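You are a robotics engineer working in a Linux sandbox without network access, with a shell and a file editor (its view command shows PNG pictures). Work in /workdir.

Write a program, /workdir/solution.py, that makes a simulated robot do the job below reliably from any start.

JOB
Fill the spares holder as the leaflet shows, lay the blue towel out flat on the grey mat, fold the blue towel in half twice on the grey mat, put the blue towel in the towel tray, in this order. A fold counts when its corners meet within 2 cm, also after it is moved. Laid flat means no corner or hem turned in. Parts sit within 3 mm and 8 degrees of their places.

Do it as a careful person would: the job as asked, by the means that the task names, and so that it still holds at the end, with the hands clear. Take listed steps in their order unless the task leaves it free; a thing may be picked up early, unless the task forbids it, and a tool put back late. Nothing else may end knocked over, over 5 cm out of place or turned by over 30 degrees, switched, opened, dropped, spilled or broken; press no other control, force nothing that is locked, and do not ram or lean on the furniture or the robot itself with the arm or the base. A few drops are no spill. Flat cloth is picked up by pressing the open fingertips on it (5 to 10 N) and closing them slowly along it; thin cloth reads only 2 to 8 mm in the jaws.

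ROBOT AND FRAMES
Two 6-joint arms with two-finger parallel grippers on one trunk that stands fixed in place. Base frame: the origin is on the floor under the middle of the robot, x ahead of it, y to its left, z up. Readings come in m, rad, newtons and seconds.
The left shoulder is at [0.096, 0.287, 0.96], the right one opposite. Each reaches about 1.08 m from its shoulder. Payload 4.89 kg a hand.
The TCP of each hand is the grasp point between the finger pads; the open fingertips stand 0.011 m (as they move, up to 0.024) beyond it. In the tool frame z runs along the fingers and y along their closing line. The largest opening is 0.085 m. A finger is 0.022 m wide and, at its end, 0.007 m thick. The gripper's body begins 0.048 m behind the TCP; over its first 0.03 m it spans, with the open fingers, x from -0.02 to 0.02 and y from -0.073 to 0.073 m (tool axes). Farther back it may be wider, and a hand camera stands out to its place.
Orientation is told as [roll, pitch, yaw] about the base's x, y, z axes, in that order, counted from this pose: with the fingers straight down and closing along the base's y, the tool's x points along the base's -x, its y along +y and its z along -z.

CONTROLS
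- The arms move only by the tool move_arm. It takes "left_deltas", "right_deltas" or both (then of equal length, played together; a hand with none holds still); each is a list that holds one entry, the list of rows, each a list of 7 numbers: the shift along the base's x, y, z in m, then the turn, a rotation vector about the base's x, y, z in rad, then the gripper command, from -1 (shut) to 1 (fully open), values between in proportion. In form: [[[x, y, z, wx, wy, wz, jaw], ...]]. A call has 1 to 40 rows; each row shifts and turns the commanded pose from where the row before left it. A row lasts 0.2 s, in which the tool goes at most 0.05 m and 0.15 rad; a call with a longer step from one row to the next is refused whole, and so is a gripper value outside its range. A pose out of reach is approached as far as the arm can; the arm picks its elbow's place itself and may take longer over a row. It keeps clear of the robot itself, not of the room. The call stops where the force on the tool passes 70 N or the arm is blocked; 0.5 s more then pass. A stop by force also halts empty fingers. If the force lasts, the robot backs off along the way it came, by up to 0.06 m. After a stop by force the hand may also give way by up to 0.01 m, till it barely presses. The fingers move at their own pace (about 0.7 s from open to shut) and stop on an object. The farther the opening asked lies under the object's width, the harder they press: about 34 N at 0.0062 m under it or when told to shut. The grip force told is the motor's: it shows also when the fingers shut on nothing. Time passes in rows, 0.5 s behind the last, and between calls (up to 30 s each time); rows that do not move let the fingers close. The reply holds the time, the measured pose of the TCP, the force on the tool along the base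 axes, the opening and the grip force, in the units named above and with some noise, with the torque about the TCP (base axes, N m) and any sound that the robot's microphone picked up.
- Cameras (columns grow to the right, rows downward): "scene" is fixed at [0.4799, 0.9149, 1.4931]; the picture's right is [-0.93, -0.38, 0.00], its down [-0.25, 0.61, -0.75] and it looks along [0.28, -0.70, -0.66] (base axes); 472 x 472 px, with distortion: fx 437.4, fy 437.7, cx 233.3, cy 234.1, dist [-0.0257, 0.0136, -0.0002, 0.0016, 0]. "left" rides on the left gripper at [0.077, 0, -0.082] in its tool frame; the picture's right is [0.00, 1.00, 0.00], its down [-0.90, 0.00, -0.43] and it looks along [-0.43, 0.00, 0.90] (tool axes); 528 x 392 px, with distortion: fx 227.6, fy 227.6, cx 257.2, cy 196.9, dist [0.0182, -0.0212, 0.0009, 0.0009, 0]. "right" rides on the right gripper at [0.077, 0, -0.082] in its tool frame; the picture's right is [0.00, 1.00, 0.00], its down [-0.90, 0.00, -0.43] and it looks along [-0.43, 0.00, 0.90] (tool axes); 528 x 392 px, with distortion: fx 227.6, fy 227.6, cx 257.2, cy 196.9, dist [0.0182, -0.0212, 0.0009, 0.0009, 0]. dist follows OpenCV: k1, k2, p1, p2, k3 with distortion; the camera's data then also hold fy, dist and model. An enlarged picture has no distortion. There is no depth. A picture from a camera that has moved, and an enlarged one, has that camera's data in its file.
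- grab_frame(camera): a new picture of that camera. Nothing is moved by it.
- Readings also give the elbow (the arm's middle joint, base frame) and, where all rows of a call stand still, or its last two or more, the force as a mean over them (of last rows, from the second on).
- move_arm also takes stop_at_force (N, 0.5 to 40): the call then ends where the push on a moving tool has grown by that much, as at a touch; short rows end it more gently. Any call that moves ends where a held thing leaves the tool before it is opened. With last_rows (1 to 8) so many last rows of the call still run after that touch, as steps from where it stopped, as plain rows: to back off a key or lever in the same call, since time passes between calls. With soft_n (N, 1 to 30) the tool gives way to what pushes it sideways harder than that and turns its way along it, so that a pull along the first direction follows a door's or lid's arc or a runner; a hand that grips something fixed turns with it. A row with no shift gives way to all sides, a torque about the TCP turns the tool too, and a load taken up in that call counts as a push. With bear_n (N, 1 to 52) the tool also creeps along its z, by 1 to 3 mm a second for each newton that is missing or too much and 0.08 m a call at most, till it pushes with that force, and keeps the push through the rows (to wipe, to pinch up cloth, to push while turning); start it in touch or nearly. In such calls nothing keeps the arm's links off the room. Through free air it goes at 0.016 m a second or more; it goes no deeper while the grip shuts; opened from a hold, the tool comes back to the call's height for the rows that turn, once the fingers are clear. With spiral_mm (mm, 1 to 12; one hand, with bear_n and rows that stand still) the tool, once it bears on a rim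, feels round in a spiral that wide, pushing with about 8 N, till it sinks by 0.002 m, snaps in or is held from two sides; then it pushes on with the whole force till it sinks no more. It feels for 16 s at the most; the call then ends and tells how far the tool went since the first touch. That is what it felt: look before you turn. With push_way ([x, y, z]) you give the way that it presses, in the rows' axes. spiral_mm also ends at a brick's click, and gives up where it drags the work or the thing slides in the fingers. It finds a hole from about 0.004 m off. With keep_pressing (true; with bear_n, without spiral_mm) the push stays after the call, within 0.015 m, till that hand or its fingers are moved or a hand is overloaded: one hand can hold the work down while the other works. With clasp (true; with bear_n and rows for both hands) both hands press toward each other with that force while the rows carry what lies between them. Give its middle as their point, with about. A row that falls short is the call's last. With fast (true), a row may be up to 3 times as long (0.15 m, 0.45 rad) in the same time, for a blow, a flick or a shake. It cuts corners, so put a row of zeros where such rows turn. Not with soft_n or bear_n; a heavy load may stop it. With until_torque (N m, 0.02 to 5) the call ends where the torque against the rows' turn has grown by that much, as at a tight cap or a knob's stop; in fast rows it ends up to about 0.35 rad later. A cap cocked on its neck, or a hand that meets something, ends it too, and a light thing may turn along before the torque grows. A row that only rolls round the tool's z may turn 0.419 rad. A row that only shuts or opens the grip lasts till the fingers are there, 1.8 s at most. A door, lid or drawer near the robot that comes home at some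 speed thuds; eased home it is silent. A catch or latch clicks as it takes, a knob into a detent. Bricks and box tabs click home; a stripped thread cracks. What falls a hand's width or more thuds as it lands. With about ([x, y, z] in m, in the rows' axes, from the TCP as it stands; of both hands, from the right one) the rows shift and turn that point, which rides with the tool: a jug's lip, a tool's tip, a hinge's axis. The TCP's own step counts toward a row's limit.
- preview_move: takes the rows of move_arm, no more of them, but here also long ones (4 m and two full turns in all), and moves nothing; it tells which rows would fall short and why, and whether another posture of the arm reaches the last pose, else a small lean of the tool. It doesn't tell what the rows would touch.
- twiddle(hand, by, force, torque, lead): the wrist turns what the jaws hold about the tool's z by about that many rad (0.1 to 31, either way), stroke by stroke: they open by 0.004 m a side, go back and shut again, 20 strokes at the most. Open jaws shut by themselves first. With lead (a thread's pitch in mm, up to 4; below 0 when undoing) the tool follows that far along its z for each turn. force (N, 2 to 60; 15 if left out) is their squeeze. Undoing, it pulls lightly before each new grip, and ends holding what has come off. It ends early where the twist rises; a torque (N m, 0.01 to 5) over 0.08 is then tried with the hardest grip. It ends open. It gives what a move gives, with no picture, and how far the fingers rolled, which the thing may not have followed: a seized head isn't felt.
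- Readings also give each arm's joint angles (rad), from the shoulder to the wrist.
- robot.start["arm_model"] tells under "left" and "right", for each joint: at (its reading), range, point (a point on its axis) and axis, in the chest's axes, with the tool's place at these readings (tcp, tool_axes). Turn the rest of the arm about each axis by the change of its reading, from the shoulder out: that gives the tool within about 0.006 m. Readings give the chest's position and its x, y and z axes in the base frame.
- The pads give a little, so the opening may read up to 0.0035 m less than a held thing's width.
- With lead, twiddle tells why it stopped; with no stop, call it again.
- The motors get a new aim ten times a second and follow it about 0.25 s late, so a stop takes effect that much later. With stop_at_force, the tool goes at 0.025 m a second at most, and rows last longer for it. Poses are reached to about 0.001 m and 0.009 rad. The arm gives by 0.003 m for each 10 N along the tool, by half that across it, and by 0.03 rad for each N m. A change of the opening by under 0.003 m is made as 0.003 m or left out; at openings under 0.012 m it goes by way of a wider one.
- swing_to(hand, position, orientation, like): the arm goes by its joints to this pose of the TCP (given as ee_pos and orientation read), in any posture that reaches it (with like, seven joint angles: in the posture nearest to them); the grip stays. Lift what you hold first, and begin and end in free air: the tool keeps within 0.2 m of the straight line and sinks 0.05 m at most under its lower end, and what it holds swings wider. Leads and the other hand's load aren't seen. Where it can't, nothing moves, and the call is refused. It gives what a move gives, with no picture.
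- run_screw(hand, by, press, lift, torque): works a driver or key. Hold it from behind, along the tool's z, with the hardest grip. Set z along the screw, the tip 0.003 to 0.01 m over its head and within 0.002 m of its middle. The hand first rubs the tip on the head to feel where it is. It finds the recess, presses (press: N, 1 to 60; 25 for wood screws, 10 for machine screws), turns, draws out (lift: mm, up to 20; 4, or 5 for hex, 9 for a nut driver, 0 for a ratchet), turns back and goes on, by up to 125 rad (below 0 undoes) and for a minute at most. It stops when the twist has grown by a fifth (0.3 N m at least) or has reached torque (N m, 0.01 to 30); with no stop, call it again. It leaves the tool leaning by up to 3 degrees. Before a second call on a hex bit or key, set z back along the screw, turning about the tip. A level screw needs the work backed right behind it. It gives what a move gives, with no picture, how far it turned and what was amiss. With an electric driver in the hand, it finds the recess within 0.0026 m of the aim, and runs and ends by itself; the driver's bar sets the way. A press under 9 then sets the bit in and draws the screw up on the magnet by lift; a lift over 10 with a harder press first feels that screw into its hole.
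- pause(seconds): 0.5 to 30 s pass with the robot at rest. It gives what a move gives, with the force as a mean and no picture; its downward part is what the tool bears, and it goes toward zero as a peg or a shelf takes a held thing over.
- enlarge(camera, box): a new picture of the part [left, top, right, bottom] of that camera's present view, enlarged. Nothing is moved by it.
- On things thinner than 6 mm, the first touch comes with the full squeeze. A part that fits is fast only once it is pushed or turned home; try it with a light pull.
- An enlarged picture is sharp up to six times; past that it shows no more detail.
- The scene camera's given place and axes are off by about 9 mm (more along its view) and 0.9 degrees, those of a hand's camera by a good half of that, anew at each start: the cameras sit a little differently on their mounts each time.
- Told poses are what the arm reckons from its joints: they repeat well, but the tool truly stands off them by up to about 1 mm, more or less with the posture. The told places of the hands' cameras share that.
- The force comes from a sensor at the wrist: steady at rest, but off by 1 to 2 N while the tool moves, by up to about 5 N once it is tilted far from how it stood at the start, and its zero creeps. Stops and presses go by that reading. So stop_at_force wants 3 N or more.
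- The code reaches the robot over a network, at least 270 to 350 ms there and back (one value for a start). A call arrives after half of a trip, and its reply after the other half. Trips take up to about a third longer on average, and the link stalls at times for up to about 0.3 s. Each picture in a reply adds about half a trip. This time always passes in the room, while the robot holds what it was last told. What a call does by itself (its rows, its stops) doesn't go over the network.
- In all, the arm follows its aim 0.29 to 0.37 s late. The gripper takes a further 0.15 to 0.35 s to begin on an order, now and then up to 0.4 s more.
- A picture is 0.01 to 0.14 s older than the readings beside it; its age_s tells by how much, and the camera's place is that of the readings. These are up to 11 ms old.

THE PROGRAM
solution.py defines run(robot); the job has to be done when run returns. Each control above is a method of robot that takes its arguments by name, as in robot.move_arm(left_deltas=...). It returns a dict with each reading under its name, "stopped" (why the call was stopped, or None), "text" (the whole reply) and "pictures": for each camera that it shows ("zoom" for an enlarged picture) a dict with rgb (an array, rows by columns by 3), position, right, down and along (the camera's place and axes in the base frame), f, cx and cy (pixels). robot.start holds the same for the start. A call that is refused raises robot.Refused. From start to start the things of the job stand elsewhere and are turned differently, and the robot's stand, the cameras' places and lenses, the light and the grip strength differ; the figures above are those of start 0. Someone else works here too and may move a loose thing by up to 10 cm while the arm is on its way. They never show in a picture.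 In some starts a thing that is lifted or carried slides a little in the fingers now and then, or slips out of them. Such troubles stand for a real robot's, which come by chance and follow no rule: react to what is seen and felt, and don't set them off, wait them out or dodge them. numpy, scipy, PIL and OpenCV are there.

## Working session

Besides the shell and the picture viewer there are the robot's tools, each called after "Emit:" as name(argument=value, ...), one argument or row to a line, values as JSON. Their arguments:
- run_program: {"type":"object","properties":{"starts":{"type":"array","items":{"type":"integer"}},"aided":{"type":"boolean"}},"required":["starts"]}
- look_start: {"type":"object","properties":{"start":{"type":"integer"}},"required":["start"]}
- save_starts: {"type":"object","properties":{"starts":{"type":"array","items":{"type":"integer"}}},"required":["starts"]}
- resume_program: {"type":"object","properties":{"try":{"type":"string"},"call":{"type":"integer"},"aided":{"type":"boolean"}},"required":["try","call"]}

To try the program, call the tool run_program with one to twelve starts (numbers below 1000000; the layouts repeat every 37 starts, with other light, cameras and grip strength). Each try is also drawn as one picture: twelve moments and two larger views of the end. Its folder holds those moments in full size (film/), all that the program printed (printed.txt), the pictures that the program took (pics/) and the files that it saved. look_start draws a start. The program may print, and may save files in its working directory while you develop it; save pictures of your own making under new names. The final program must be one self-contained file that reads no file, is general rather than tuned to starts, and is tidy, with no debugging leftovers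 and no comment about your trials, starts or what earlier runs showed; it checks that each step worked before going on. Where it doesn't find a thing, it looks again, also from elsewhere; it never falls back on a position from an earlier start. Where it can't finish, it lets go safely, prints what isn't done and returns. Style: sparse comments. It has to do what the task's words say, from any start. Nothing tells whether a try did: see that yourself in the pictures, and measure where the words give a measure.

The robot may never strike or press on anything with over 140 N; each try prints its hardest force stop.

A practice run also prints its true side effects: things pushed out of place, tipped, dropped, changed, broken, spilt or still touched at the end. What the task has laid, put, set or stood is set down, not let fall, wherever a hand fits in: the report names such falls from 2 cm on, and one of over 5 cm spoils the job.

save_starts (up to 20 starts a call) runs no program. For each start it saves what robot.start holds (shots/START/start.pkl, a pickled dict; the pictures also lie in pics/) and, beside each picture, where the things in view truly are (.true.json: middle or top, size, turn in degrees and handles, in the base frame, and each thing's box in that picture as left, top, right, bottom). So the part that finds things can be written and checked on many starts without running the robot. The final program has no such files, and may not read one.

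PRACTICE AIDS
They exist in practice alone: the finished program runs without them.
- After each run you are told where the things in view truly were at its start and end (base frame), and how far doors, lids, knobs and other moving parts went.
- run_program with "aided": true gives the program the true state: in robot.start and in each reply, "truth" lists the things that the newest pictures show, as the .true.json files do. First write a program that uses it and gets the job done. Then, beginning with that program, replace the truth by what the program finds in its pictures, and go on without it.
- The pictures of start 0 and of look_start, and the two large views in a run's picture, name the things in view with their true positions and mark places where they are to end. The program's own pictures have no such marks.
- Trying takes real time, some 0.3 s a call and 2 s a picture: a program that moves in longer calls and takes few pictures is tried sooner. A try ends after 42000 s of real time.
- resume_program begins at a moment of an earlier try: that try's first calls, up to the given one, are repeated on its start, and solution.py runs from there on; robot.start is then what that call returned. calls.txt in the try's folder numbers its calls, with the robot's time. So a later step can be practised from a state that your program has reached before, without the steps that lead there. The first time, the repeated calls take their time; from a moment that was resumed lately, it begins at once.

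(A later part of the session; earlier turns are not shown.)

Emit:
run_program(
  starts=[53,54,55,56,57,58,59,60,61,62,63,64],
  aided=true,
)

```text
start 53: the program ran to its end; ended at 2167 s after 872 calls; force stops 0; side effects: shop towel is still touched; picture: runs/042_start53/film.png
truly, at the start (base frame, m): wide torch cup middle [0.781, 0.445, 0.764], turned 85.0 degrees; wide torch cup middle [0.684, 0.306, 0.764], turned -172.0 degrees; gas lens middle [0.778, 0.565, 0.762], turned -39.0 degrees; gas lens middle [0.756, 0.318, 0.762], turned -107.0 degrees; gas lens middle [0.727, 0.424, 0.762], turned 158.0 degrees; small torch cup middle [0.683, 0.577, 0.763], turned -47.0 degrees; small torch cup middle [0.728, 0.547, 0.763], turned 83.0 degrees; small torch cup middle [0.716, 0.47, 0.763], turned -118.0 degrees; torch back cap middle [0.662, 0.393, 0.761], turned -68.0 degrees; torch back cap middle [0.8, 0.28, 0.761], turned 42.0 degrees; blue towel middle [0.72, -0.303, 0.758], its own corners [[0.692, -0.312, 0.741], [0.662, -0.36, 0.76], [0.663, -0.338, 0.76], [0.816, -0.223, 0.741]], 25% lying open; grey mat top [0.821, 0.05, 0.744], turned -90.0 degrees; towel tray top [0.973, -0.299, 0.744], turned -90.0 degrees
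truly, at the end (base frame, m): wide torch cup middle [0.896, 0.425, 0.769], turned 149.0 degrees; wide torch cup middle [0.896, 0.473, 0.769], turned -158.0 degrees; gas lens middle [0.896, 0.38, 0.767], turned -48.0 degrees; gas lens middle [0.895, 0.337, 0.767], turned -101.0 degrees; gas lens middle [0.896, 0.295, 0.767], turned 149.0 degrees; small torch cup middle [0.848, 0.472, 0.769], turned -57.0 degrees; small torch cup middle [0.847, 0.428, 0.769], turned 74.0 degrees; small torch cup middle [0.848, 0.384, 0.769], turned -125.0 degrees; torch back cap middle [0.847, 0.295, 0.766], turned -74.0 degrees; torch back cap middle [0.848, 0.34, 0.766], turned 47.0 degrees; blue towel middle [0.716, -0.197, 0.75], its own corners [[0.75, -0.193, 0.741], [0.705, -0.386, 0.741], [0.808, -0.156, 0.752], [0.696, 0.003, 0.75]], 65% lying open; grey mat top [0.821, 0.05, 0.744], turned -90.0 degrees; towel tray top [0.973, -0.299, 0.744], turned -90.0 degrees; towel tray middle [0.973, -0.299, 0.755], turned -90.0 degrees; safety goggles middle [1.196, -0.41, 0.777], turned -78.0 degrees
holder: the wide cup is no longer where it was
Starting over, because the overhanging corners would not be picked up.
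Starting over, because the overhanging corners would not be picked up.
Starting over, because the overhanging corners would not be picked up.
Starting over, because the towel is not wholly in the tray.

start 54: the program ran to its end; ended at 1532 s after 651 calls; force stops 0; side effects: none; picture: runs/042_start54/film.png
truly, at the start (base frame, m): wide torch cup middle [0.688, 0.443, 0.764], turned 124.0 degrees; wide torch cup middle [0.783, 0.268, 0.764], turned 78.0 degrees; gas lens middle [0.834, 0.564, 0.762], turned -132.0 degrees; gas lens middle [0.761, 0.474, 0.762], turned -177.0 degrees; gas lens middle [0.724, 0.327, 0.762], turned -40.0 degrees; small torch cup middle [0.722, 0.56, 0.763], turned 130.0 degrees; small torch cup middle [0.665, 0.297, 0.763], turned -129.0 degrees; small torch cup middle [0.639, 0.443, 0.763], turned -148.0 degrees; torch back cap middle [0.639, 0.347, 0.761], turned -104.0 degrees; torch back cap middle [0.673, 0.395, 0.761], turned 0.0 degrees; blue towel middle [0.747, -0.308, 0.756], its own corners [[0.726, -0.312, 0.741], [0.7, -0.376, 0.767], [0.698, -0.328, 0.767], [0.833, -0.218, 0.741]], 27% lying open; grey mat top [0.821, 0.05, 0.744], turned -90.0 degrees; towel tray top [0.971, -0.295, 0.744], turned -90.0 degrees
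truly, at the end (base frame, m): wide torch cup middle [0.896, 0.425, 0.769], turned -168.0 degrees; wide torch cup middle [0.896, 0.473, 0.769], turned 94.0 degrees; gas lens middle [0.895, 0.38, 0.767], turned -140.0 degrees; gas lens middle [0.895, 0.295, 0.767], turned 173.0 degrees; gas lens middle [0.896, 0.338, 0.767], turned -33.0 degrees; small torch cup middle [0.848, 0.473, 0.769], turned 123.0 degrees; small torch cup middle [0.847, 0.428, 0.769], turned -117.0 degrees; small torch cup middle [0.848, 0.384, 0.769], turned -152.0 degrees; torch back cap middle [0.847, 0.295, 0.766], turned -106.0 degrees; torch back cap middle [0.848, 0.34, 0.766], turned -3.0 degrees; blue towel middle [0.876, 0.038, 0.75], its own corners [[0.903, 0.127, 0.752], [0.751, 0.172, 0.753], [0.96, 0.11, 0.746], [0.936, -0.133, 0.745]], 50% lying open; grey mat top [0.821, 0.05, 0.744], turned -90.0 degrees; towel tray top [0.971, -0.295, 0.744], turned -90.0 degrees
Starting over, because the towel would not slide to the table's edge.
Starting over, because the towel is no longer where it lay.
Starting over, because the towel is no longer where it lay.
Starting over, because the towel is no longer where it lay.
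Starting over, because the towel is no longer where it lay.
Starting over, because the towel is no longer where it lay.
Starting over, because the towel is no longer where it lay.
Starting over, because the towel is no longer where it lay.
Starting over, because the towel is no longer where it lay.
Starting over, because the towel is no longer where it lay.
Starting over, because the towel is no longer where it lay.
Starting over, because the towel is no longer where it lay.
Not done: lay the towel out flat; fold the towel in half twice; put the towel in the tray.

start 55: the program ran to its end; ended at 1548 s after 633 calls; force stops 0; side effects: none; picture: runs/042_start55/film.png
truly, at the start (base frame, m): wide torch cup middle [0.674, 0.485, 0.764], turned -145.0 degrees; wide torch cup middle [0.606, 0.321, 0.764], turned 147.0 degrees; gas lens middle [0.686, 0.344, 0.762], turned 23.0 degrees; gas lens middle [0.777, 0.201, 0.762], turned -25.0 degrees; gas lens middle [0.656, 0.191, 0.762], turned -104.0 degrees; small torch cup middle [0.753, 0.288, 0.763], turned 136.0 degrees; small torch cup middle [0.703, 0.407, 0.763], turned 109.0 degrees; small torch cup middle [0.808, 0.278, 0.763], turned -111.0 degrees; torch back cap middle [0.699, 0.297, 0.761], turned -118.0 degrees; torch back cap middle [0.718, 0.191, 0.761], turned 96.0 degrees; blue towel middle [0.716, -0.389, 0.756], its own corners [[0.699, -0.394, 0.741], [0.661, -0.448, 0.758], [0.662, -0.453, 0.757], [0.831, -0.321, 0.741]], 29% lying open; grey mat top [0.821, -0.05, 0.744], turned -90.0 degrees; towel tray top [0.973, -0.394, 0.744], turned -90.0 degrees
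truly, at the end (base frame, m): wide torch cup middle [0.895, 0.324, 0.769], turned 154.0 degrees; wide torch cup middle [0.895, 0.373, 0.769], turned 152.0 degrees; gas lens middle [0.895, 0.237, 0.767], turned 29.0 degrees; gas lens middle [0.895, 0.279, 0.767], turned -6.0 degrees; gas lens middle [0.896, 0.195, 0.767], turned -88.0 degrees; small torch cup middle [0.847, 0.328, 0.769], turned 140.0 degrees; small torch cup middle [0.847, 0.372, 0.769], turned 107.0 degrees; small torch cup middle [0.846, 0.284, 0.769], turned -100.0 degrees; torch back cap middle [0.847, 0.195, 0.766], turned -123.0 degrees; torch back cap middle [0.848, 0.24, 0.766], turned 102.0 degrees; blue towel middle [0.994, -0.415, 0.75], its own corners [[0.91, -0.354, 0.749], [0.914, -0.357, 0.754], [0.933, -0.332, 0.745], [0.99, -0.33, 0.768]], 28% lying open; grey mat top [0.821, -0.05, 0.744], turned -90.0 degrees; towel tray top [0.973, -0.394, 0.744], turned -90.0 degrees
holder: the small cup is no longer where it was
Starting over, because the towel slipped from the right hand.
Starting over, because the towel is not wholly in the tray.
Starting over, because the towel is not wholly in the tray.
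Not done: fold the towel in half twice; put the towel in the tray.

start 56: the program ran to its end; ended at 2082 s after 875 calls; force stops 0; side effects: none; picture: runs/042_start56/film.png
truly, at the start (base frame, m): wide torch cup middle [0.651, 0.367, 0.764], turned 50.0 degrees; wide torch cup middle [0.776, 0.382, 0.764], turned 86.0 degrees; gas lens middle [0.706, 0.47, 0.762], turned -30.0 degrees; gas lens middle [0.63, 0.444, 0.762], turned -24.0 degrees; gas lens middle [0.736, 0.28, 0.762], turned -95.0 degrees; small torch cup middle [0.667, 0.316, 0.763], turned -151.0 degrees; small torch cup middle [0.706, 0.597, 0.763], turned -159.0 degrees; small torch cup middle [0.708, 0.326, 0.763], turned 24.0 degrees; torch back cap middle [0.963, 0.502, 0.761], turned -1.0 degrees; torch back cap middle [0.66, 0.523, 0.761], turned 165.0 degrees; blue towel middle [0.719, -0.338, 0.756], its own corners [[0.696, -0.332, 0.741], [0.666, -0.412, 0.741], [0.664, -0.367, 0.754], [0.836, -0.295, 0.741]], 29% lying open; grey mat top [0.821, 0.05, 0.744], turned -90.0 degrees; towel tray top [0.971, -0.295, 0.744], turned -90.0 degrees
truly, at the end (base frame, m): wide torch cup middle [0.895, 0.425, 0.769], turned 116.0 degrees; wide torch cup middle [0.896, 0.473, 0.769], turned 93.0 degrees; gas lens middle [0.896, 0.338, 0.767], turned -32.0 degrees; gas lens middle [0.896, 0.295, 0.767], turned -34.0 degrees; gas lens middle [0.896, 0.379, 0.767], turned -84.0 degrees; small torch cup middle [0.848, 0.429, 0.769], turned -169.0 degrees; small torch cup middle [0.848, 0.473, 0.769], turned -170.0 degrees; small torch cup middle [0.848, 0.385, 0.769], turned 10.0 degrees; torch back cap middle [0.848, 0.296, 0.766], turned -15.0 degrees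; torch back cap middle [0.848, 0.34, 0.766], turned 135.0 degrees; blue towel middle [0.982, -0.307, 0.749], its own corners [[0.906, -0.24, 0.745], [0.911, -0.249, 0.752], [0.906, -0.245, 0.749], [0.905, -0.242, 0.747]], 26% lying open; grey mat top [0.821, 0.05, 0.744], turned -90.0 degrees; towel tray top [0.971, -0.295, 0.744], turned -90.0 degrees
Starting over, because the towel is not wholly in the tray.
The job is done.

start 57: the program ran to its end; ended at 2170 s after 928 calls; force stops 0; side effects: none; picture: runs/042_start57/film.png
truly, at the start (base frame, m): wide torch cup middle [0.638, 0.366, 0.764], turned 152.0 degrees; wide torch cup middle [0.703, 0.414, 0.764], turned -145.0 degrees; gas lens middle [0.704, 0.285, 0.762], turned 129.0 degrees; gas lens middle [0.777, 0.282, 0.762], turned -64.0 degrees; gas lens middle [0.677, 0.468, 0.762], turned 13.0 degrees; small torch cup middle [0.736, 0.325, 0.763], turned -91.0 degrees; small torch cup middle [0.785, 0.361, 0.763], turned -48.0 degrees; small torch cup middle [0.754, 0.491, 0.763], turned 143.0 degrees; torch back cap middle [0.705, 0.359, 0.761], turned 96.0 degrees; torch back cap middle [0.759, 0.552, 0.761], turned -43.0 degrees; blue towel middle [0.743, -0.352, 0.759], its own corners [[0.726, -0.353, 0.741], [0.707, -0.419, 0.766], [0.794, -0.369, 0.798], [0.827, -0.269, 0.741]], 28% lying open; grey mat top [0.821, 0.0, 0.744], turned -90.0 degrees; towel tray top [0.971, -0.345, 0.744], turned -90.0 degrees; leaflet middle [1.123, 0.322, 0.873], turned -92.0 degrees
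truly, at the end (base frame, m): wide torch cup middle [0.895, 0.374, 0.769], turned 105.0 degrees; wide torch cup middle [0.894, 0.422, 0.769], turned -145.0 degrees; gas lens middle [0.895, 0.245, 0.767], turned 136.0 degrees; gas lens middle [0.896, 0.287, 0.767], turned -57.0 degrees; gas lens middle [0.895, 0.33, 0.767], turned 5.0 degrees; small torch cup middle [0.847, 0.334, 0.769], turned -89.0 degrees; small torch cup middle [0.848, 0.423, 0.769], turned -42.0 degrees; small torch cup middle [0.848, 0.379, 0.769], turned 135.0 degrees; torch back cap middle [0.847, 0.289, 0.766], turned 92.0 degrees; torch back cap middle [0.848, 0.246, 0.766], turned -65.0 degrees; blue towel middle [0.798, -0.004, 0.746], its own corners [[0.958, 0.133, 0.749], [0.943, -0.129, 0.753], [0.645, -0.139, 0.754], [0.657, 0.127, 0.762]], 98% lying open; grey mat top [0.821, 0.0, 0.744], turned -90.0 degrees; towel tray top [0.971, -0.345, 0.744], turned -90.0 degrees
Starting over, because the overhanging corners would not be picked up.
Starting over, because the towel slipped from the right hand.
Starting over, because the towel's corners don't meet.
Starting over, because the towel slipped from the right hand.

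start 58: the program ran to its end; ended at 1497 s after 644 calls; force stops 0; side effects: none; picture: runs/042_start58/film.png
truly, at the start (base frame, m): wide torch cup middle [0.748, 0.244, 0.764], turned 128.0 degrees; wide torch cup middle [0.799, 0.507, 0.764], turned 34.0 degrees; gas lens middle [0.79, 0.398, 0.762], turned -19.0 degrees; gas lens middle [0.877, 0.536, 0.762], turned -142.0 degrees; gas lens middle [0.735, 0.381, 0.762], turned 97.0 degrees; small torch cup middle [0.812, 0.242, 0.763], turned -137.0 degrees; small torch cup middle [0.75, 0.422, 0.763], turned 81.0 degrees; small torch cup middle [0.834, 0.438, 0.763], turned 99.0 degrees; torch back cap middle [0.752, 0.309, 0.761], turned 174.0 degrees; torch back cap middle [0.69, 0.282, 0.761], turned 100.0 degrees; blue towel middle [0.748, -0.36, 0.758], its own corners [[0.73, -0.368, 0.741], [0.701, -0.421, 0.761], [0.704, -0.413, 0.761], [0.822, -0.277, 0.741]], 24% lying open; grey mat top [0.871, 0.0, 0.744], turned -90.0 degrees; towel tray top [1.021, -0.345, 0.744], turned -90.0 degrees; towel tray middle [1.021, -0.345, 0.755], turned -90.0 degrees
truly, at the end (base frame, m): wide torch cup middle [0.946, 0.375, 0.769], turned 90.0 degrees; wide torch cup middle [0.946, 0.423, 0.769], turned 28.0 degrees; gas lens middle [0.946, 0.287, 0.767], turned -17.0 degrees; gas lens middle [0.946, 0.329, 0.767], turned -151.0 degrees; gas lens middle [0.945, 0.246, 0.767], turned 65.0 degrees; small torch cup middle [0.898, 0.379, 0.769], turned -125.0 degrees; small torch cup middle [0.896, 0.422, 0.769], turned 81.0 degrees; small torch cup middle [0.897, 0.334, 0.769], turned 93.0 degrees; torch back cap middle [0.898, 0.29, 0.766], turned 175.0 degrees; torch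 back cap middle [0.898, 0.246, 0.766], turned 101.0 degrees; blue towel middle [1.022, -0.356, 0.748], its own corners [[0.96, -0.284, 0.757], [0.954, -0.283, 0.757], [0.956, -0.285, 0.754], [0.953, -0.286, 0.745]], 25% lying open; grey mat top [0.871, 0.0, 0.744], turned -90.0 degrees; towel tray top [1.021, -0.345, 0.744], turned -90.0 degrees
The job is done.

start 59: the program ran to its end; ended at 1696 s after 710 calls; force stops 0; side effects: none; picture: runs/042_start59/film.png
truly, at the start (base frame, m): wide torch cup middle [0.68, 0.539, 0.764], turned -71.0 degrees; wide torch cup middle [0.771, 0.273, 0.764], turned 85.0 degrees; gas lens middle [0.701, 0.261, 0.762], turned 63.0 degrees; gas lens middle [0.662, 0.408, 0.762], turned -151.0 degrees; gas lens middle [0.729, 0.329, 0.762], turned -11.0 degrees; small torch cup middle [0.671, 0.476, 0.763], turned 123.0 degrees; small torch cup middle [0.629, 0.33, 0.763], turned 175.0 degrees; small torch cup middle [0.632, 0.251, 0.763], turned -32.0 degrees; torch back cap middle [0.844, 0.516, 0.761], turned 131.0 degrees; torch back cap middle [0.612, 0.427, 0.761], turned -170.0 degrees; blue towel middle [0.734, -0.358, 0.756], its own corners [[0.715, -0.361, 0.741], [0.682, -0.417, 0.749], [0.677, -0.409, 0.755], [0.836, -0.282, 0.741]], 26% lying open; grey mat top [0.821, 0.0, 0.744], turned -90.0 degrees; towel tray top [0.971, -0.345, 0.744], turned -90.0 degrees; towel tray middle [0.971, -0.345, 0.755], turned -90.0 degrees
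truly, at the end (base frame, m): wide torch cup middle [0.895, 0.375, 0.769], turned -134.0 degrees; wide torch cup middle [0.894, 0.422, 0.769], turned 98.0 degrees; gas lens middle [0.895, 0.246, 0.767], turned 82.0 degrees; gas lens middle [0.895, 0.329, 0.767], turned -156.0 degrees; gas lens middle [0.896, 0.288, 0.767], turned -12.0 degrees; small torch cup middle [0.847, 0.422, 0.769], turned 120.0 degrees; small torch cup middle [0.847, 0.334, 0.769], turned 178.0 degrees; small torch cup middle [0.848, 0.379, 0.769], turned -17.0 degrees; torch back cap middle [0.848, 0.246, 0.766], turned 112.0 degrees; torch back cap middle [0.847, 0.289, 0.766], turned -179.0 degrees; blue towel middle [0.955, -0.339, 0.748], its own corners [[0.887, -0.269, 0.754], [0.887, -0.271, 0.748], [0.889, -0.262, 0.746], [0.887, -0.265, 0.745]], 26% lying open; grey mat top [0.821, 0.0, 0.744], turned -90.0 degrees; towel tray top [0.971, -0.345, 0.744], turned -90.0 degrees
Starting over, because the towel is not wholly in the tray.
The job is done.

start 60: the program ran to its end; ended at 2130 s after 917 calls; force stops 0; side effects: none; picture: runs/042_start60/film.png
truly, at the start (base frame, m): wide torch cup middle [0.803, 0.283, 0.764], turned 79.0 degrees; wide torch cup middle [0.65, 0.269, 0.764], turned 125.0 degrees; gas lens middle [0.742, 0.404, 0.762], turned 53.0 degrees; gas lens middle [0.757, 0.348, 0.762], turned 148.0 degrees; gas lens middle [0.718, 0.24, 0.762], turned -37.0 degrees; small torch cup middle [0.713, 0.469, 0.763], turned 61.0 degrees; small torch cup middle [0.654, 0.393, 0.763], turned -126.0 degrees; small torch cup middle [0.65, 0.219, 0.763], turned -43.0 degrees; torch back cap middle [0.697, 0.288, 0.761], turned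 -157.0 degrees; torch back cap middle [0.913, 0.51, 0.761], turned 166.0 degrees; blue towel middle [0.725, -0.362, 0.756], its own corners [[0.705, -0.361, 0.741], [0.671, -0.416, 0.75], [0.672, -0.403, 0.753], [0.812, -0.284, 0.741]], 25% lying open; grey mat top [0.821, 0.0, 0.744], turned -90.0 degrees; towel tray top [0.971, -0.345, 0.744], turned -90.0 degrees
truly, at the end (base frame, m): wide torch cup middle [0.894, 0.422, 0.769], turned 79.0 degrees; wide torch cup middle [0.896, 0.374, 0.769], turned 118.0 degrees; gas lens middle [0.896, 0.287, 0.767], turned 57.0 degrees; gas lens middle [0.896, 0.329, 0.767], turned 150.0 degrees; gas lens middle [0.895, 0.245, 0.767], turned -22.0 degrees; small torch cup middle [0.848, 0.379, 0.769], turned 55.0 degrees; small torch cup middle [0.847, 0.334, 0.769], turned -129.0 degrees; small torch cup middle [0.848, 0.422, 0.769], turned -24.0 degrees; torch back cap middle [0.847, 0.289, 0.766], turned -155.0 degrees; torch back cap middle [0.848, 0.246, 0.766], turned 148.0 degrees; blue towel middle [0.969, -0.368, 0.749], its own corners [[0.903, -0.3, 0.763], [0.899, -0.298, 0.753], [0.898, -0.299, 0.751], [0.897, -0.303, 0.75]], 25% lying open; grey mat top [0.821, 0.0, 0.744], turned -90.0 degrees; towel tray top [0.971, -0.345, 0.744], turned -90.0 degrees
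Starting over, because the towel is no longer where it lay.
Starting over, because the towel slipped from the left hand.
Starting over, because stopped in row 9 (right hand): the held thing left the tool; the commanded pose is now the measured one.
Starting over, because the towel's corners don't meet.
The job is done.

start 61: the program ran to its end; ended at 2065 s after 882 calls; force stops 0; side effects: none; picture: runs/042_start61/film.png
truly, at the start (base frame, m): wide torch cup middle [0.724, 0.254, 0.764], turned 167.0 degrees; wide torch cup middle [0.67, 0.266, 0.764], turned -26.0 degrees; gas lens middle [0.61, 0.237, 0.762], turned -8.0 degrees; gas lens middle [0.925, 0.508, 0.762], turned -173.0 degrees; gas lens middle [0.696, 0.449, 0.762], turned -105.0 degrees; small torch cup middle [0.779, 0.294, 0.763], turned 145.0 degrees; small torch cup middle [0.649, 0.316, 0.763], turned -123.0 degrees; small torch cup middle [0.786, 0.387, 0.763], turned -22.0 degrees; torch back cap middle [0.679, 0.509, 0.761], turned 56.0 degrees; torch back cap middle [0.635, 0.37, 0.761], turned -144.0 degrees; blue towel middle [0.716, -0.39, 0.758], its own corners [[0.684, -0.401, 0.741], [0.691, -0.473, 0.748], [0.67, -0.412, 0.765], [0.815, -0.335, 0.741]], 25% lying open; grey mat top [0.821, 0.0, 0.744], turned -90.0 degrees; towel tray top [0.971, -0.345, 0.744], turned -90.0 degrees
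truly, at the end (base frame, m): wide torch cup middle [0.895, 0.374, 0.769], turned 128.0 degrees; wide torch cup middle [0.894, 0.422, 0.769], turned -11.0 degrees; gas lens middle [0.895, 0.246, 0.767], turned 11.0 degrees; gas lens middle [0.896, 0.329, 0.767], turned -179.0 degrees; gas lens middle [0.895, 0.287, 0.767], turned -112.0 degrees; small torch cup middle [0.848, 0.379, 0.769], turned 153.0 degrees; small torch cup middle [0.848, 0.423, 0.769], turned -113.0 degrees; small torch cup middle [0.847, 0.334, 0.769], turned -25.0 degrees; torch back cap middle [0.847, 0.289, 0.766], turned 39.0 degrees; torch back cap middle [0.848, 0.246, 0.766], turned -151.0 degrees; blue towel middle [0.853, 0.025, 0.751], its own corners [[0.915, -0.093, 0.769], [0.743, -0.062, 0.756], [0.763, 0.185, 0.746], [0.842, 0.059, 0.763]], 54% lying open; grey mat top [0.821, 0.0, 0.744], turned -90.0 degrees; towel tray top [0.971, -0.345, 0.744], turned -90.0 degrees
Starting over, because the towel's corners don't meet.
Starting over, because the towel slipped from the right hand.
Starting over, because no corner of the towel was found.
Starting over, because the towel slipped from the right hand.

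start 62: the program ran to its end; ended at 2020 s after 841 calls; force stops 0; side effects: none; picture: runs/042_start62/film.png
truly, at the start (base frame, m): wide torch cup middle [0.754, 0.357, 0.764], turned -4.0 degrees; wide torch cup middle [0.777, 0.299, 0.764], turned -116.0 degrees; gas lens middle [0.691, 0.32, 0.762], turned 179.0 degrees; gas lens middle [0.637, 0.262, 0.762], turned 110.0 degrees; gas lens middle [0.772, 0.249, 0.762], turned -161.0 degrees; small torch cup middle [0.777, 0.441, 0.763], turned 152.0 degrees; small torch cup middle [0.642, 0.449, 0.763], turned -86.0 degrees; small torch cup middle [0.647, 0.339, 0.763], turned 126.0 degrees; torch back cap middle [0.785, 0.484, 0.761], turned -161.0 degrees; torch back cap middle [0.709, 0.229, 0.761], turned 40.0 degrees; blue towel middle [0.716, -0.341, 0.755], its own corners [[0.695, -0.338, 0.741], [0.657, -0.392, 0.753], [0.673, -0.375, 0.75], [0.803, -0.265, 0.741]], 28% lying open; grey mat top [0.821, 0.0, 0.744], turned -90.0 degrees; towel tray top [0.971, -0.345, 0.744], turned -90.0 degrees
truly, at the end (base frame, m): wide torch cup middle [0.895, 0.422, 0.769], turned 2.0 degrees; wide torch cup middle [0.896, 0.374, 0.769], turned -119.0 degrees; gas lens middle [0.896, 0.246, 0.767], turned -169.0 degrees; gas lens middle [0.895, 0.287, 0.767], turned 123.0 degrees; gas lens middle [0.895, 0.329, 0.767], turned -154.0 degrees; small torch cup middle [0.848, 0.379, 0.769], turned 147.0 degrees; small torch cup middle [0.848, 0.423, 0.769], turned -87.0 degrees; small torch cup middle [0.847, 0.334, 0.769], turned 128.0 degrees; torch back cap middle [0.847, 0.289, 0.766], turned -176.0 degrees; torch back cap middle [0.848, 0.246, 0.766], turned 44.0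 degrees; blue towel middle [0.975, -0.367, 0.749], its own corners [[0.9, -0.298, 0.748], [0.898, -0.303, 0.749], [0.901, -0.303, 0.753], [0.898, -0.306, 0.745]], 26% lying open; grey mat top [0.821, 0.0, 0.744], turned -90.0 degrees; towel tray top [0.971, -0.345, 0.744], turned -90.0 degrees
Starting over, because the towel slipped from the left hand.
Starting over, because the overhanging corners would not be picked up.
Starting over, because the towel slipped from the right hand.
The job is done.

start 63: the program ran to its end; ended at 1773 s after 749 calls; force stops 0; side effects: none; picture: runs/042_start63/film.png
truly, at the start (base frame, m): wide torch cup middle [0.648, 0.145, 0.764], turned 153.0 degrees; wide torch cup middle [0.776, 0.298, 0.764], turned 136.0 degrees; gas lens middle [0.788, 0.151, 0.762], turned 25.0 degrees; gas lens middle [0.785, 0.229, 0.762], turned -34.0 degrees; gas lens middle [0.731, 0.224, 0.762], turned -121.0 degrees; small torch cup middle [0.677, 0.236, 0.763], turned -22.0 degrees; small torch cup middle [0.786, 0.37, 0.763], turned 177.0 degrees; small torch cup middle [0.765, 0.446, 0.763], turned 169.0 degrees; torch back cap middle [0.701, 0.181, 0.761], turned -159.0 degrees; torch back cap middle [0.695, 0.281, 0.761], turned -25.0 degrees; blue towel middle [0.722, -0.471, 0.757], its own corners [[0.706, -0.481, 0.745], [0.681, -0.537, 0.759], [0.69, -0.526, 0.754], [0.786, -0.379, 0.741]], 26% lying open; grey mat top [0.821, -0.1, 0.744], turned -90.0 degrees; towel tray top [0.971, -0.445, 0.744], turned -90.0 degrees
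truly, at the end (base frame, m): wide torch cup middle [0.896, 0.275, 0.769], turned 119.0 degrees; wide torch cup middle [0.894, 0.323, 0.769], turned 140.0 degrees; gas lens middle [0.895, 0.23, 0.767], turned 47.0 degrees; gas lens middle [0.896, 0.188, 0.767], turned -22.0 degrees; gas lens middle [0.895, 0.145, 0.767], turned -105.0 degrees; small torch cup middle [0.848, 0.279, 0.769], turned -5.0 degrees; small torch cup middle [0.847, 0.322, 0.769], turned 174.0 degrees; small torch cup middle [0.848, 0.235, 0.769], turned 165.0 degrees; torch back cap middle [0.847, 0.191, 0.766], turned -155.0 degrees; torch back cap middle [0.846, 0.145, 0.766], turned -31.0 degrees; blue towel middle [0.996, -0.469, 0.749], its own corners [[0.943, -0.385, 0.745], [0.941, -0.39, 0.749], [0.946, -0.38, 0.749], [0.944, -0.392, 0.758]], 26% lying open; grey mat top [0.821, -0.1, 0.744], turned -90.0 degrees; towel tray top [0.971, -0.445, 0.744], turned -90.0 degrees
Starting over, because the towel is no longer where it lay.
Starting over, because the towel is no longer where it lay.
Starting over, because the towel slipped from the right hand.
Starting over, because the hands would get in each other's way.
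Starting over, because the hands would get in each other's way.
Starting over, because the hands would get in each other's way.
Starting over, because the towel slipped from the left hand.
The job is done.

start 64: the program ran to its end; ended at 2089 s after 910 calls; force stops 0; side effects: none; picture: runs/042_start64/film.png
truly, at the start (base frame, m): wide torch cup middle [0.642, 0.45, 0.764], turned 142.0 degrees; wide torch cup middle [0.764, 0.37, 0.764], turned 87.0 degrees; gas lens middle [0.72, 0.276, 0.762], turned -7.0 degrees; gas lens middle [0.707, 0.326, 0.762], turned -80.0 degrees; gas lens middle [0.829, 0.563, 0.762], turned -120.0 degrees; small torch cup middle [0.812, 0.365, 0.763], turned 52.0 degrees; small torch cup middle [0.701, 0.235, 0.763], turned 115.0 degrees; small torch cup middle [0.814, 0.252, 0.763], turned 65.0 degrees; torch back cap middle [0.653, 0.294, 0.761], turned -37.0 degrees; torch back cap middle [0.659, 0.374, 0.761], turned 58.0 degrees; blue towel middle [0.704, -0.356, 0.757], its own corners [[0.682, -0.364, 0.741], [0.655, -0.425, 0.766], [0.665, -0.352, 0.786], [0.784, -0.27, 0.741]], 24% lying open; grey mat top [0.821, 0.0, 0.744], turned -90.0 degrees; towel tray top [0.971, -0.345, 0.744], turned -90.0 degrees
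truly, at the end (base frame, m): wide torch cup middle [0.896, 0.375, 0.769], turned 87.0 degrees; wide torch cup middle [0.895, 0.422, 0.769], turned 92.0 degrees; gas lens middle [0.896, 0.245, 0.767], turned 7.0 degrees; gas lens middle [0.895, 0.287, 0.767], turned -79.0 degrees; gas lens middle [0.895, 0.329, 0.767], turned -136.0 degrees; small torch cup middle [0.848, 0.335, 0.769], turned 51.0 degrees; small torch cup middle [0.848, 0.423, 0.769], turned 132.0 degrees; small torch cup middle [0.848, 0.378, 0.769], turned 76.0 degrees; torch back cap middle [0.848, 0.289, 0.766], turned -34.0 degrees; torch back cap middle [0.847, 0.245, 0.766], turned 51.0 degrees; blue towel middle [0.774, 0.039, 0.749], its own corners [[0.766, 0.136, 0.767], [0.775, 0.11, 0.748], [0.768, 0.135, 0.746], [0.763, 0.137, 0.752]], 26% lying open; grey mat top [0.821, 0.0, 0.744], turned -90.0 degrees; towel tray top [0.971, -0.345, 0.744], turned -90.0 degrees
Starting over, because a tip of the towel would not be picked up.
```

```bash
cd /workdir; python3 res.py 042; python3 t_tr2.py 042 | cut -c1-120
```

```text
== 53 (4801s): <29 where it was> .71 L364 a203 .98 .99 T F.0 
   f1@228 5,11 162x286/519 (3,1) (2,5) | f2@264 14 142x164/261 (3,11) | tr@282 14 142x166/255 (2,2) END L377 a186 .87 .95 T F99 F97 .89 <380 be picked up> .86 .80 <393 be picked up> .78 L342 DBL a193 .41 L341 DBL a150 .41 L338 a201 .81 .80 <564 be picked up> .79 .78 T F99 inr .93 .95 T .98 ifr .98 .99 .97 T F99 .86 .85 T .94 ifl ifr .95 .97 .94 T .95 inr .96 ifr .96 .98 T F97 
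   f1@773 7,16 141x326/509 (3,1) (9,6) | f2@809 22 147x155/244 (6,9) | tr@827 24 <827 in the tray> L322
== 54 (3259s): L339 a195 .98 .99 T F.0 
   f1@225 3,6 162x286/519 (3,1) (5,3) | f2@261 8 138x166/252 (3,6) | tr@279 9 139x167/256 (1,2) END L283 L294 L304 L304 a140 .51 L360 DBL a217 .70 T T .73 <513 the table's edge> L347 a237 .48 <577 where it lay> <584 where it lay> <591 where it lay> <598 where it lay> <605 where it lay> <612 where it lay> <619 where it lay> <626 where it lay> <633 where it lay> <640 where it lay> <647 where it lay> END-UNDONE
== 55 (3210s): <99 where it was> L333 L325 a159 .54 L281 <256 the right hand> L258 L313 L338 .73 a189 .97 inl .96 .98 T 1.00 inr 1.00 F98 T F98 
   f1@408 2,14 161x286/516 (3,4) (3,4) | f2@444 15 141x163/255 (2,3) | tr@462 13 <462 in the tray> L340 a223 .85 .84 .82 T F99 
   f1@579 13,20 141x325/490 (3,9) (2,2) | f2@615 94 168x171/270 | tr@629 86 <629 in the tray> END-UNDONE
== 56 (4774s): L354 a196 .98 .99 T F.0 
   f1@227 2,9 161x283/519 (1,1) (1,1) | f2@263 7 138x166/251 (4,6) | tr@281 9 139x166/257 (2,1) END L313 L379 a207 .92 .96 T F.0 F99 T F.0 
   f1@427 7,12 141x328/522 (12,1) (2,1) | f2@463 14 143x163/260 (9,8) | tr@481 16 148x160/258 (1,6) END L304 L360 a200 .89 inr .91 .98 T F.0 
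   f1@608 2,7 161x284/515 (4,1) (5,3) | f2@644 11 137x166/244 (2,4) | tr@662 10 <662 in the tray> L183 L270 L323 DBL a149 .75 .78 T F98 
   f1@815 6,11 161x287/515 (5,2) (11,4) | f2@851 12 142x164/256 (13,8) | tr@869 12 140x177/264 (2,1) END
== 57 (4863s): L351 a189 .97 .99 T F.0 
   f1@226 2,11 162x285/520 (1,1) (3,3) | f2@262 5 136x164/247 (2,6) | tr@280 6 139x167/256 (2,2) END L317 L322 a218 .59 L328 L319 L343 a164 .85 .77 .78 .77 <480 be picked up> .77 .76 .74 T .97 F98 T F99 
   f1@551 7,10 160x288/520 (1,1) (1,2) | f2@587 12 138x169/251 (9,9) | tr@605 10 138x169/253 (3,7) END <632 the right hand> L245 L330 a217 .74 .75 T F98 
   f1@738 2,13 141x324/508 (3,2) (1,2) | f2@774 17 142x165/260 (2,2) | tr@792 19 153x162/268 (18,19) <796 corners don't meet> <822 the right hand> L315 L333 a183 .86 inr .87 .87 T F98
== 58 (3221s): L371 a203 .99 1.00 T F.0 
   f1@226 2,12 162x288/523 (2,1) (3,6) | f2@262 13 144x162/256 (9,10) | tr@280 13 140x173/264 (12,13) END L384 DBL a230 .82 .80 T F99 
   f1@406 9,17 142x328/521 (3,2) (9,8) | f2@442 12 142x164/259 (1,12) | tr@460 11 147x162/260 (9,1) END L274 L339 a187 .84 .84 T F.0 
   f1@584 9,16 141x328/520 (10,8) (4,7) | f2@620 17 143x163/260 (10,8) | tr@638 14 151x161/260 (7,5) END
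== 59 (3764s): L352 a193 .97 .99 T F.0 
   f1@227 4,10 161x287/521 (9,1) (2,3) | f2@263 6 137x165/250 (7,8) | tr@281 9 141x163/256 (4,1) END L380 a187 .95 1.00 T F.0 
   f1@381 7,13 162x282/516 (7,1) (1,2) | f2@417 10 140x165/255 (6,8) | tr@435 6 <435 in the tray> L349 DBL a159 .34 L335 L327 a219 .82 inr .81 .82 T 1.00 .99 T F.0 
   f1@650 6,13 142x326/516 (3,2) (1,1) | f2@686 10 144x161/255 (8,6) | tr@704 11 144x161/253 (4,5) END
== 60 (4756s): L352 a204 .88 .94 T F.0 
   f1@225 5,9 142x327/514 (7,2) (2,2) | f2@261 8 142x162/256 (5,5) | tr@279 11 144x162/260 (2,4) END L237 L367 DBL a216 .70 inr .72 .74 T F98 
   f1@414 5,18 142x324/517 (7,7) (13,11) | f2@450 14 142x160/250 (11,9) | tr@468 15 149x163/263 (12,14) END L272 <512 where it lay> L369 a196 .83 .83 <578 the left hand> .83 .82 T .97 .98 <622 the measured one> .97 ifr F99 .97 T .99 inl .99 ifr F98 
   f1@681 14,21 160x284/516 (2,15) (2,3) | f2@717 18 142x161/254 (2,3) | tr@735 27 143x172/270 <735 corners don't meet> L344 DBL a216 .71 .70 T F.0 
   f1@857 5,11 140x328/515 (4,1) (1,1) | f2@893 15 142x161/252 (8,10) | tr@911 15 145x160/250 (3,9) END
== 61 (4953s): L304 L307 L329 a192 .99 .99 T F.0 
   f1@257 3,8 161x286/520 (2,1) (1,5) | f2@293 15 144x163/261 (4,8) | tr@311 18 141x172/262 (16,15) END L361 DBL a222 .90 inr .91 .94 T F.0 
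   f1@432 7,8 142x326/518 (2,3) (2,7) | f2@468 8 142x161/252 (5,9) | tr@486 10 147x161/259 (2,3) END L352 a211 .44 L370 a181 .78 inr .83 .82 T F99 
   f1@644 16,17 160x286/511 (2,2) (17,39) <652 corners don't meet> <665 the right hand> L186 L234 L232 L285 <749 towel was found> L304 L335 DBL a130 <819 the right hand> .20 L357 DBL a188 .55
== 62 (4766s): L368 a199 .98 .96 <205 the left hand> L231 L322 a162 .38 L294 L332 DBL a207 .76 T .73 .75 T .91 inl .90 ifl ifr .89 .80 .81 T .91 ifl ifr .91 .87 <468 be picked up> .86 <481 the right hand> L289 L371 a167 .69 inr .70 T .80 .77 T .80 .78 .78 T .83 L336 a158 .78 inr .79 T .94 .97 T F98 
   f1@781 10,16 160x289/523 (2,2) (1,5) | f2@817 11 141x164/252 (9,13) | tr@835 9 143x170/259 (4,9) END
== 63 (3789s): <140 where it lay> <147 where it lay> L237 L312 <199 the right hand> L305 L355 a175 .65 inr <292 each other's way> <298 each other's way> <302 each other's way> L353 DBL a148 <368 the left hand> .23 L322 L325 a198 .96 inl .97 .96 T F99 
   f1@479 14,22 161x288/518 (5,1) (1,0) | f2@515 17 140x164/255 (5,11) | tr@533 15 143x170/261 (2,5) END L237 L246 L252 L340 a211 .87 .96 T F99 
   f1@689 6,19 142x320/490 (1,2) (1,1) | f2@725 15 143x163/259 (2,1) | tr@743 15 150x164/268 (7,8) END
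== 64 (4911s): L356 a194 .95 .98 T F.0 
   f1@223 2,9 161x287/519 (10,1) (2,2) | f2@259 8 139x167/251 (4,8) | tr@277 10 140x167/255 (2,2) END L286 L338 a232 .91 .97 T F.0 
   f1@399 6,14 143x324/513 (3,10) (3,2) | f2@435 12 143x160/255 (3,11) | tr@453 12 147x162/261 (4,7) END L297 L342 a193 .42 L333 L328 a264 .38 L331 L331 a201 .49 L321 L346 <734 be picked up> L328 L300 L359 a184 .81 inl .81 .81 T F99 
   f1@874 11,22 160x289/513 (8,2) (2,7)
042_55:615 top 31 w 3.6 box (168.2, 170.7) moved [-12   3  -7] before [69 -1 30] gap 94->86 endtop 27
042_59:417 top 21 w 3.6 box (139.9, 164.9) moved [-2 -6 -1] before [2 5 7] gap 10->6 endtop 27
042_59:686 top 17 w 3.2 box (143.5, 160.7) moved [ 0 -5  2] before [-2 -2  6] gap 10->11 endtop 15
042_63:725 top 22 w 3.2 box (142.7, 163.0) moved [ 0 -8  6] before [1 1 7] gap 15->15 endtop 23
042_53:264 top 22 w 5.9 box (142.0, 164.5) moved [ 1 -4  5] before [-3 11  7] gap 14->14 endtop 21
042_56:263 top 20 w 3.2 box (137.9, 165.5) moved [ 1 -5  1] before [0 0 7] gap 7->9 endtop 17
042_56:644 top 27 w 3.2 box (137.2, 165.7) moved [ 1 -4 -1] before [ 1  4 10] gap 11->10 endtop 27
042_57:262 top 22 w 5.2 box (135.7, 164.3) moved [ 3 -5  0] before [-1  2  5] gap 5->6 endtop 18
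042_55:444 top 17 w 2.8 box (141.4, 163.3) moved [ 4 -5  3] before [-6  7  6] gap 15->13 endtop 29
042_62:817 top 22 w 3.6 box (141.4, 164.0) moved [ 4 -5  0] before [-1  8  8] gap 11->9 endtop 23
042_54:261 top 19 w 3.6 box (138.4, 166.0) moved [ 4 -4  0] before [-3  0  8] gap 8->9 endtop 18
042_59:263 top 21 w 4.3 box (136.8, 165.4) moved [ 4 -6  1] before [0 1 6] gap 6->9 endtop 19
042_64:435 top 16 w 2.8 box (143.1, 160.1) moved [ 4 -2  2] before [3 4 7] gap 12->12 endtop 17
042_53:809 top 24 w 3.5 box (147.1, 155.1) moved [ 4 -4  0] before [ -4 -18  10] gap 22->24 endtop 27
042_61:468 top 18 w 4.8 box (142.1, 161.2) moved [ 5 -6  2] before [-1  4  7] gap 8->10 endtop 15
042_63:515 top 20 w 4.7 box (139.9, 163.9) moved [  5 -12   3] before [-3 11 12] gap 17->15 endtop 21
042_64:259 top 21 w 4.8 box (139.4, 166.9) moved [ 5 -5  1] before [-3  0  7] gap 8->10 endtop 18
042_60:261 top 16 w 5.1 box (142.4, 162.3) moved [ 6 -2  4] before [-1  6  5] gap 8->11 endtop 16
042_58:442 top 17 w 3.7 box (141.8, 163.8) moved [ 6 -5  1] before [-3  6 10] gap 12->11 endtop 14
042_57:587 top 23 w 3.5 box (137.9, 169.0) moved [ 7 -6  2] before [-4  6  8] gap 12->10 endtop 23
042_58:620 top 19 w 5.5 box (142.8, 163.0) moved [  8 -13   4] before [-1 15  8] gap 17->14 endtop 18
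042_57:774 top 18 w 2.9 box (142.3, 165.0) moved [ 8 -1  6] before [0 8 7] gap 17->19 endtop 33
042_60:450 top 21 w 3.1 box (142.1, 160.5) moved [ 8 -3  4] before [-7  3  4] gap 14->15 endtop 32
042_60:893 top 24 w 4.7 box (141.5, 161.2) moved [ 8 -6  1] before [-2  9 12] gap 15->15 endtop 25
042_56:851 top 21 w 3.2 box (142.1, 163.5) moved [ 9 -1  3] before [-4 -8  4] gap 12->12 endtop 26
042_56:463 top 16 w 4.7 box (143.4, 162.8) moved [ 9 -6  2] before [-6  1 13] gap 14->16 endtop 18
042_58:262 top 22 w 3.7 box (144.3, 162.0) moved [ 9 -2  4] before [-1  8  5] gap 13->13 endtop 22
042_60:717 top 19 w 2.7 box (142.1, 161.2) moved [10 -1  3] before [-2  1  5] gap 18->27 endtop 30
042_61:293 top 21 w 3.9 box (143.6, 162.7) moved [17  0  1] before [-6  8 11] gap 15->18 endtop 21
```

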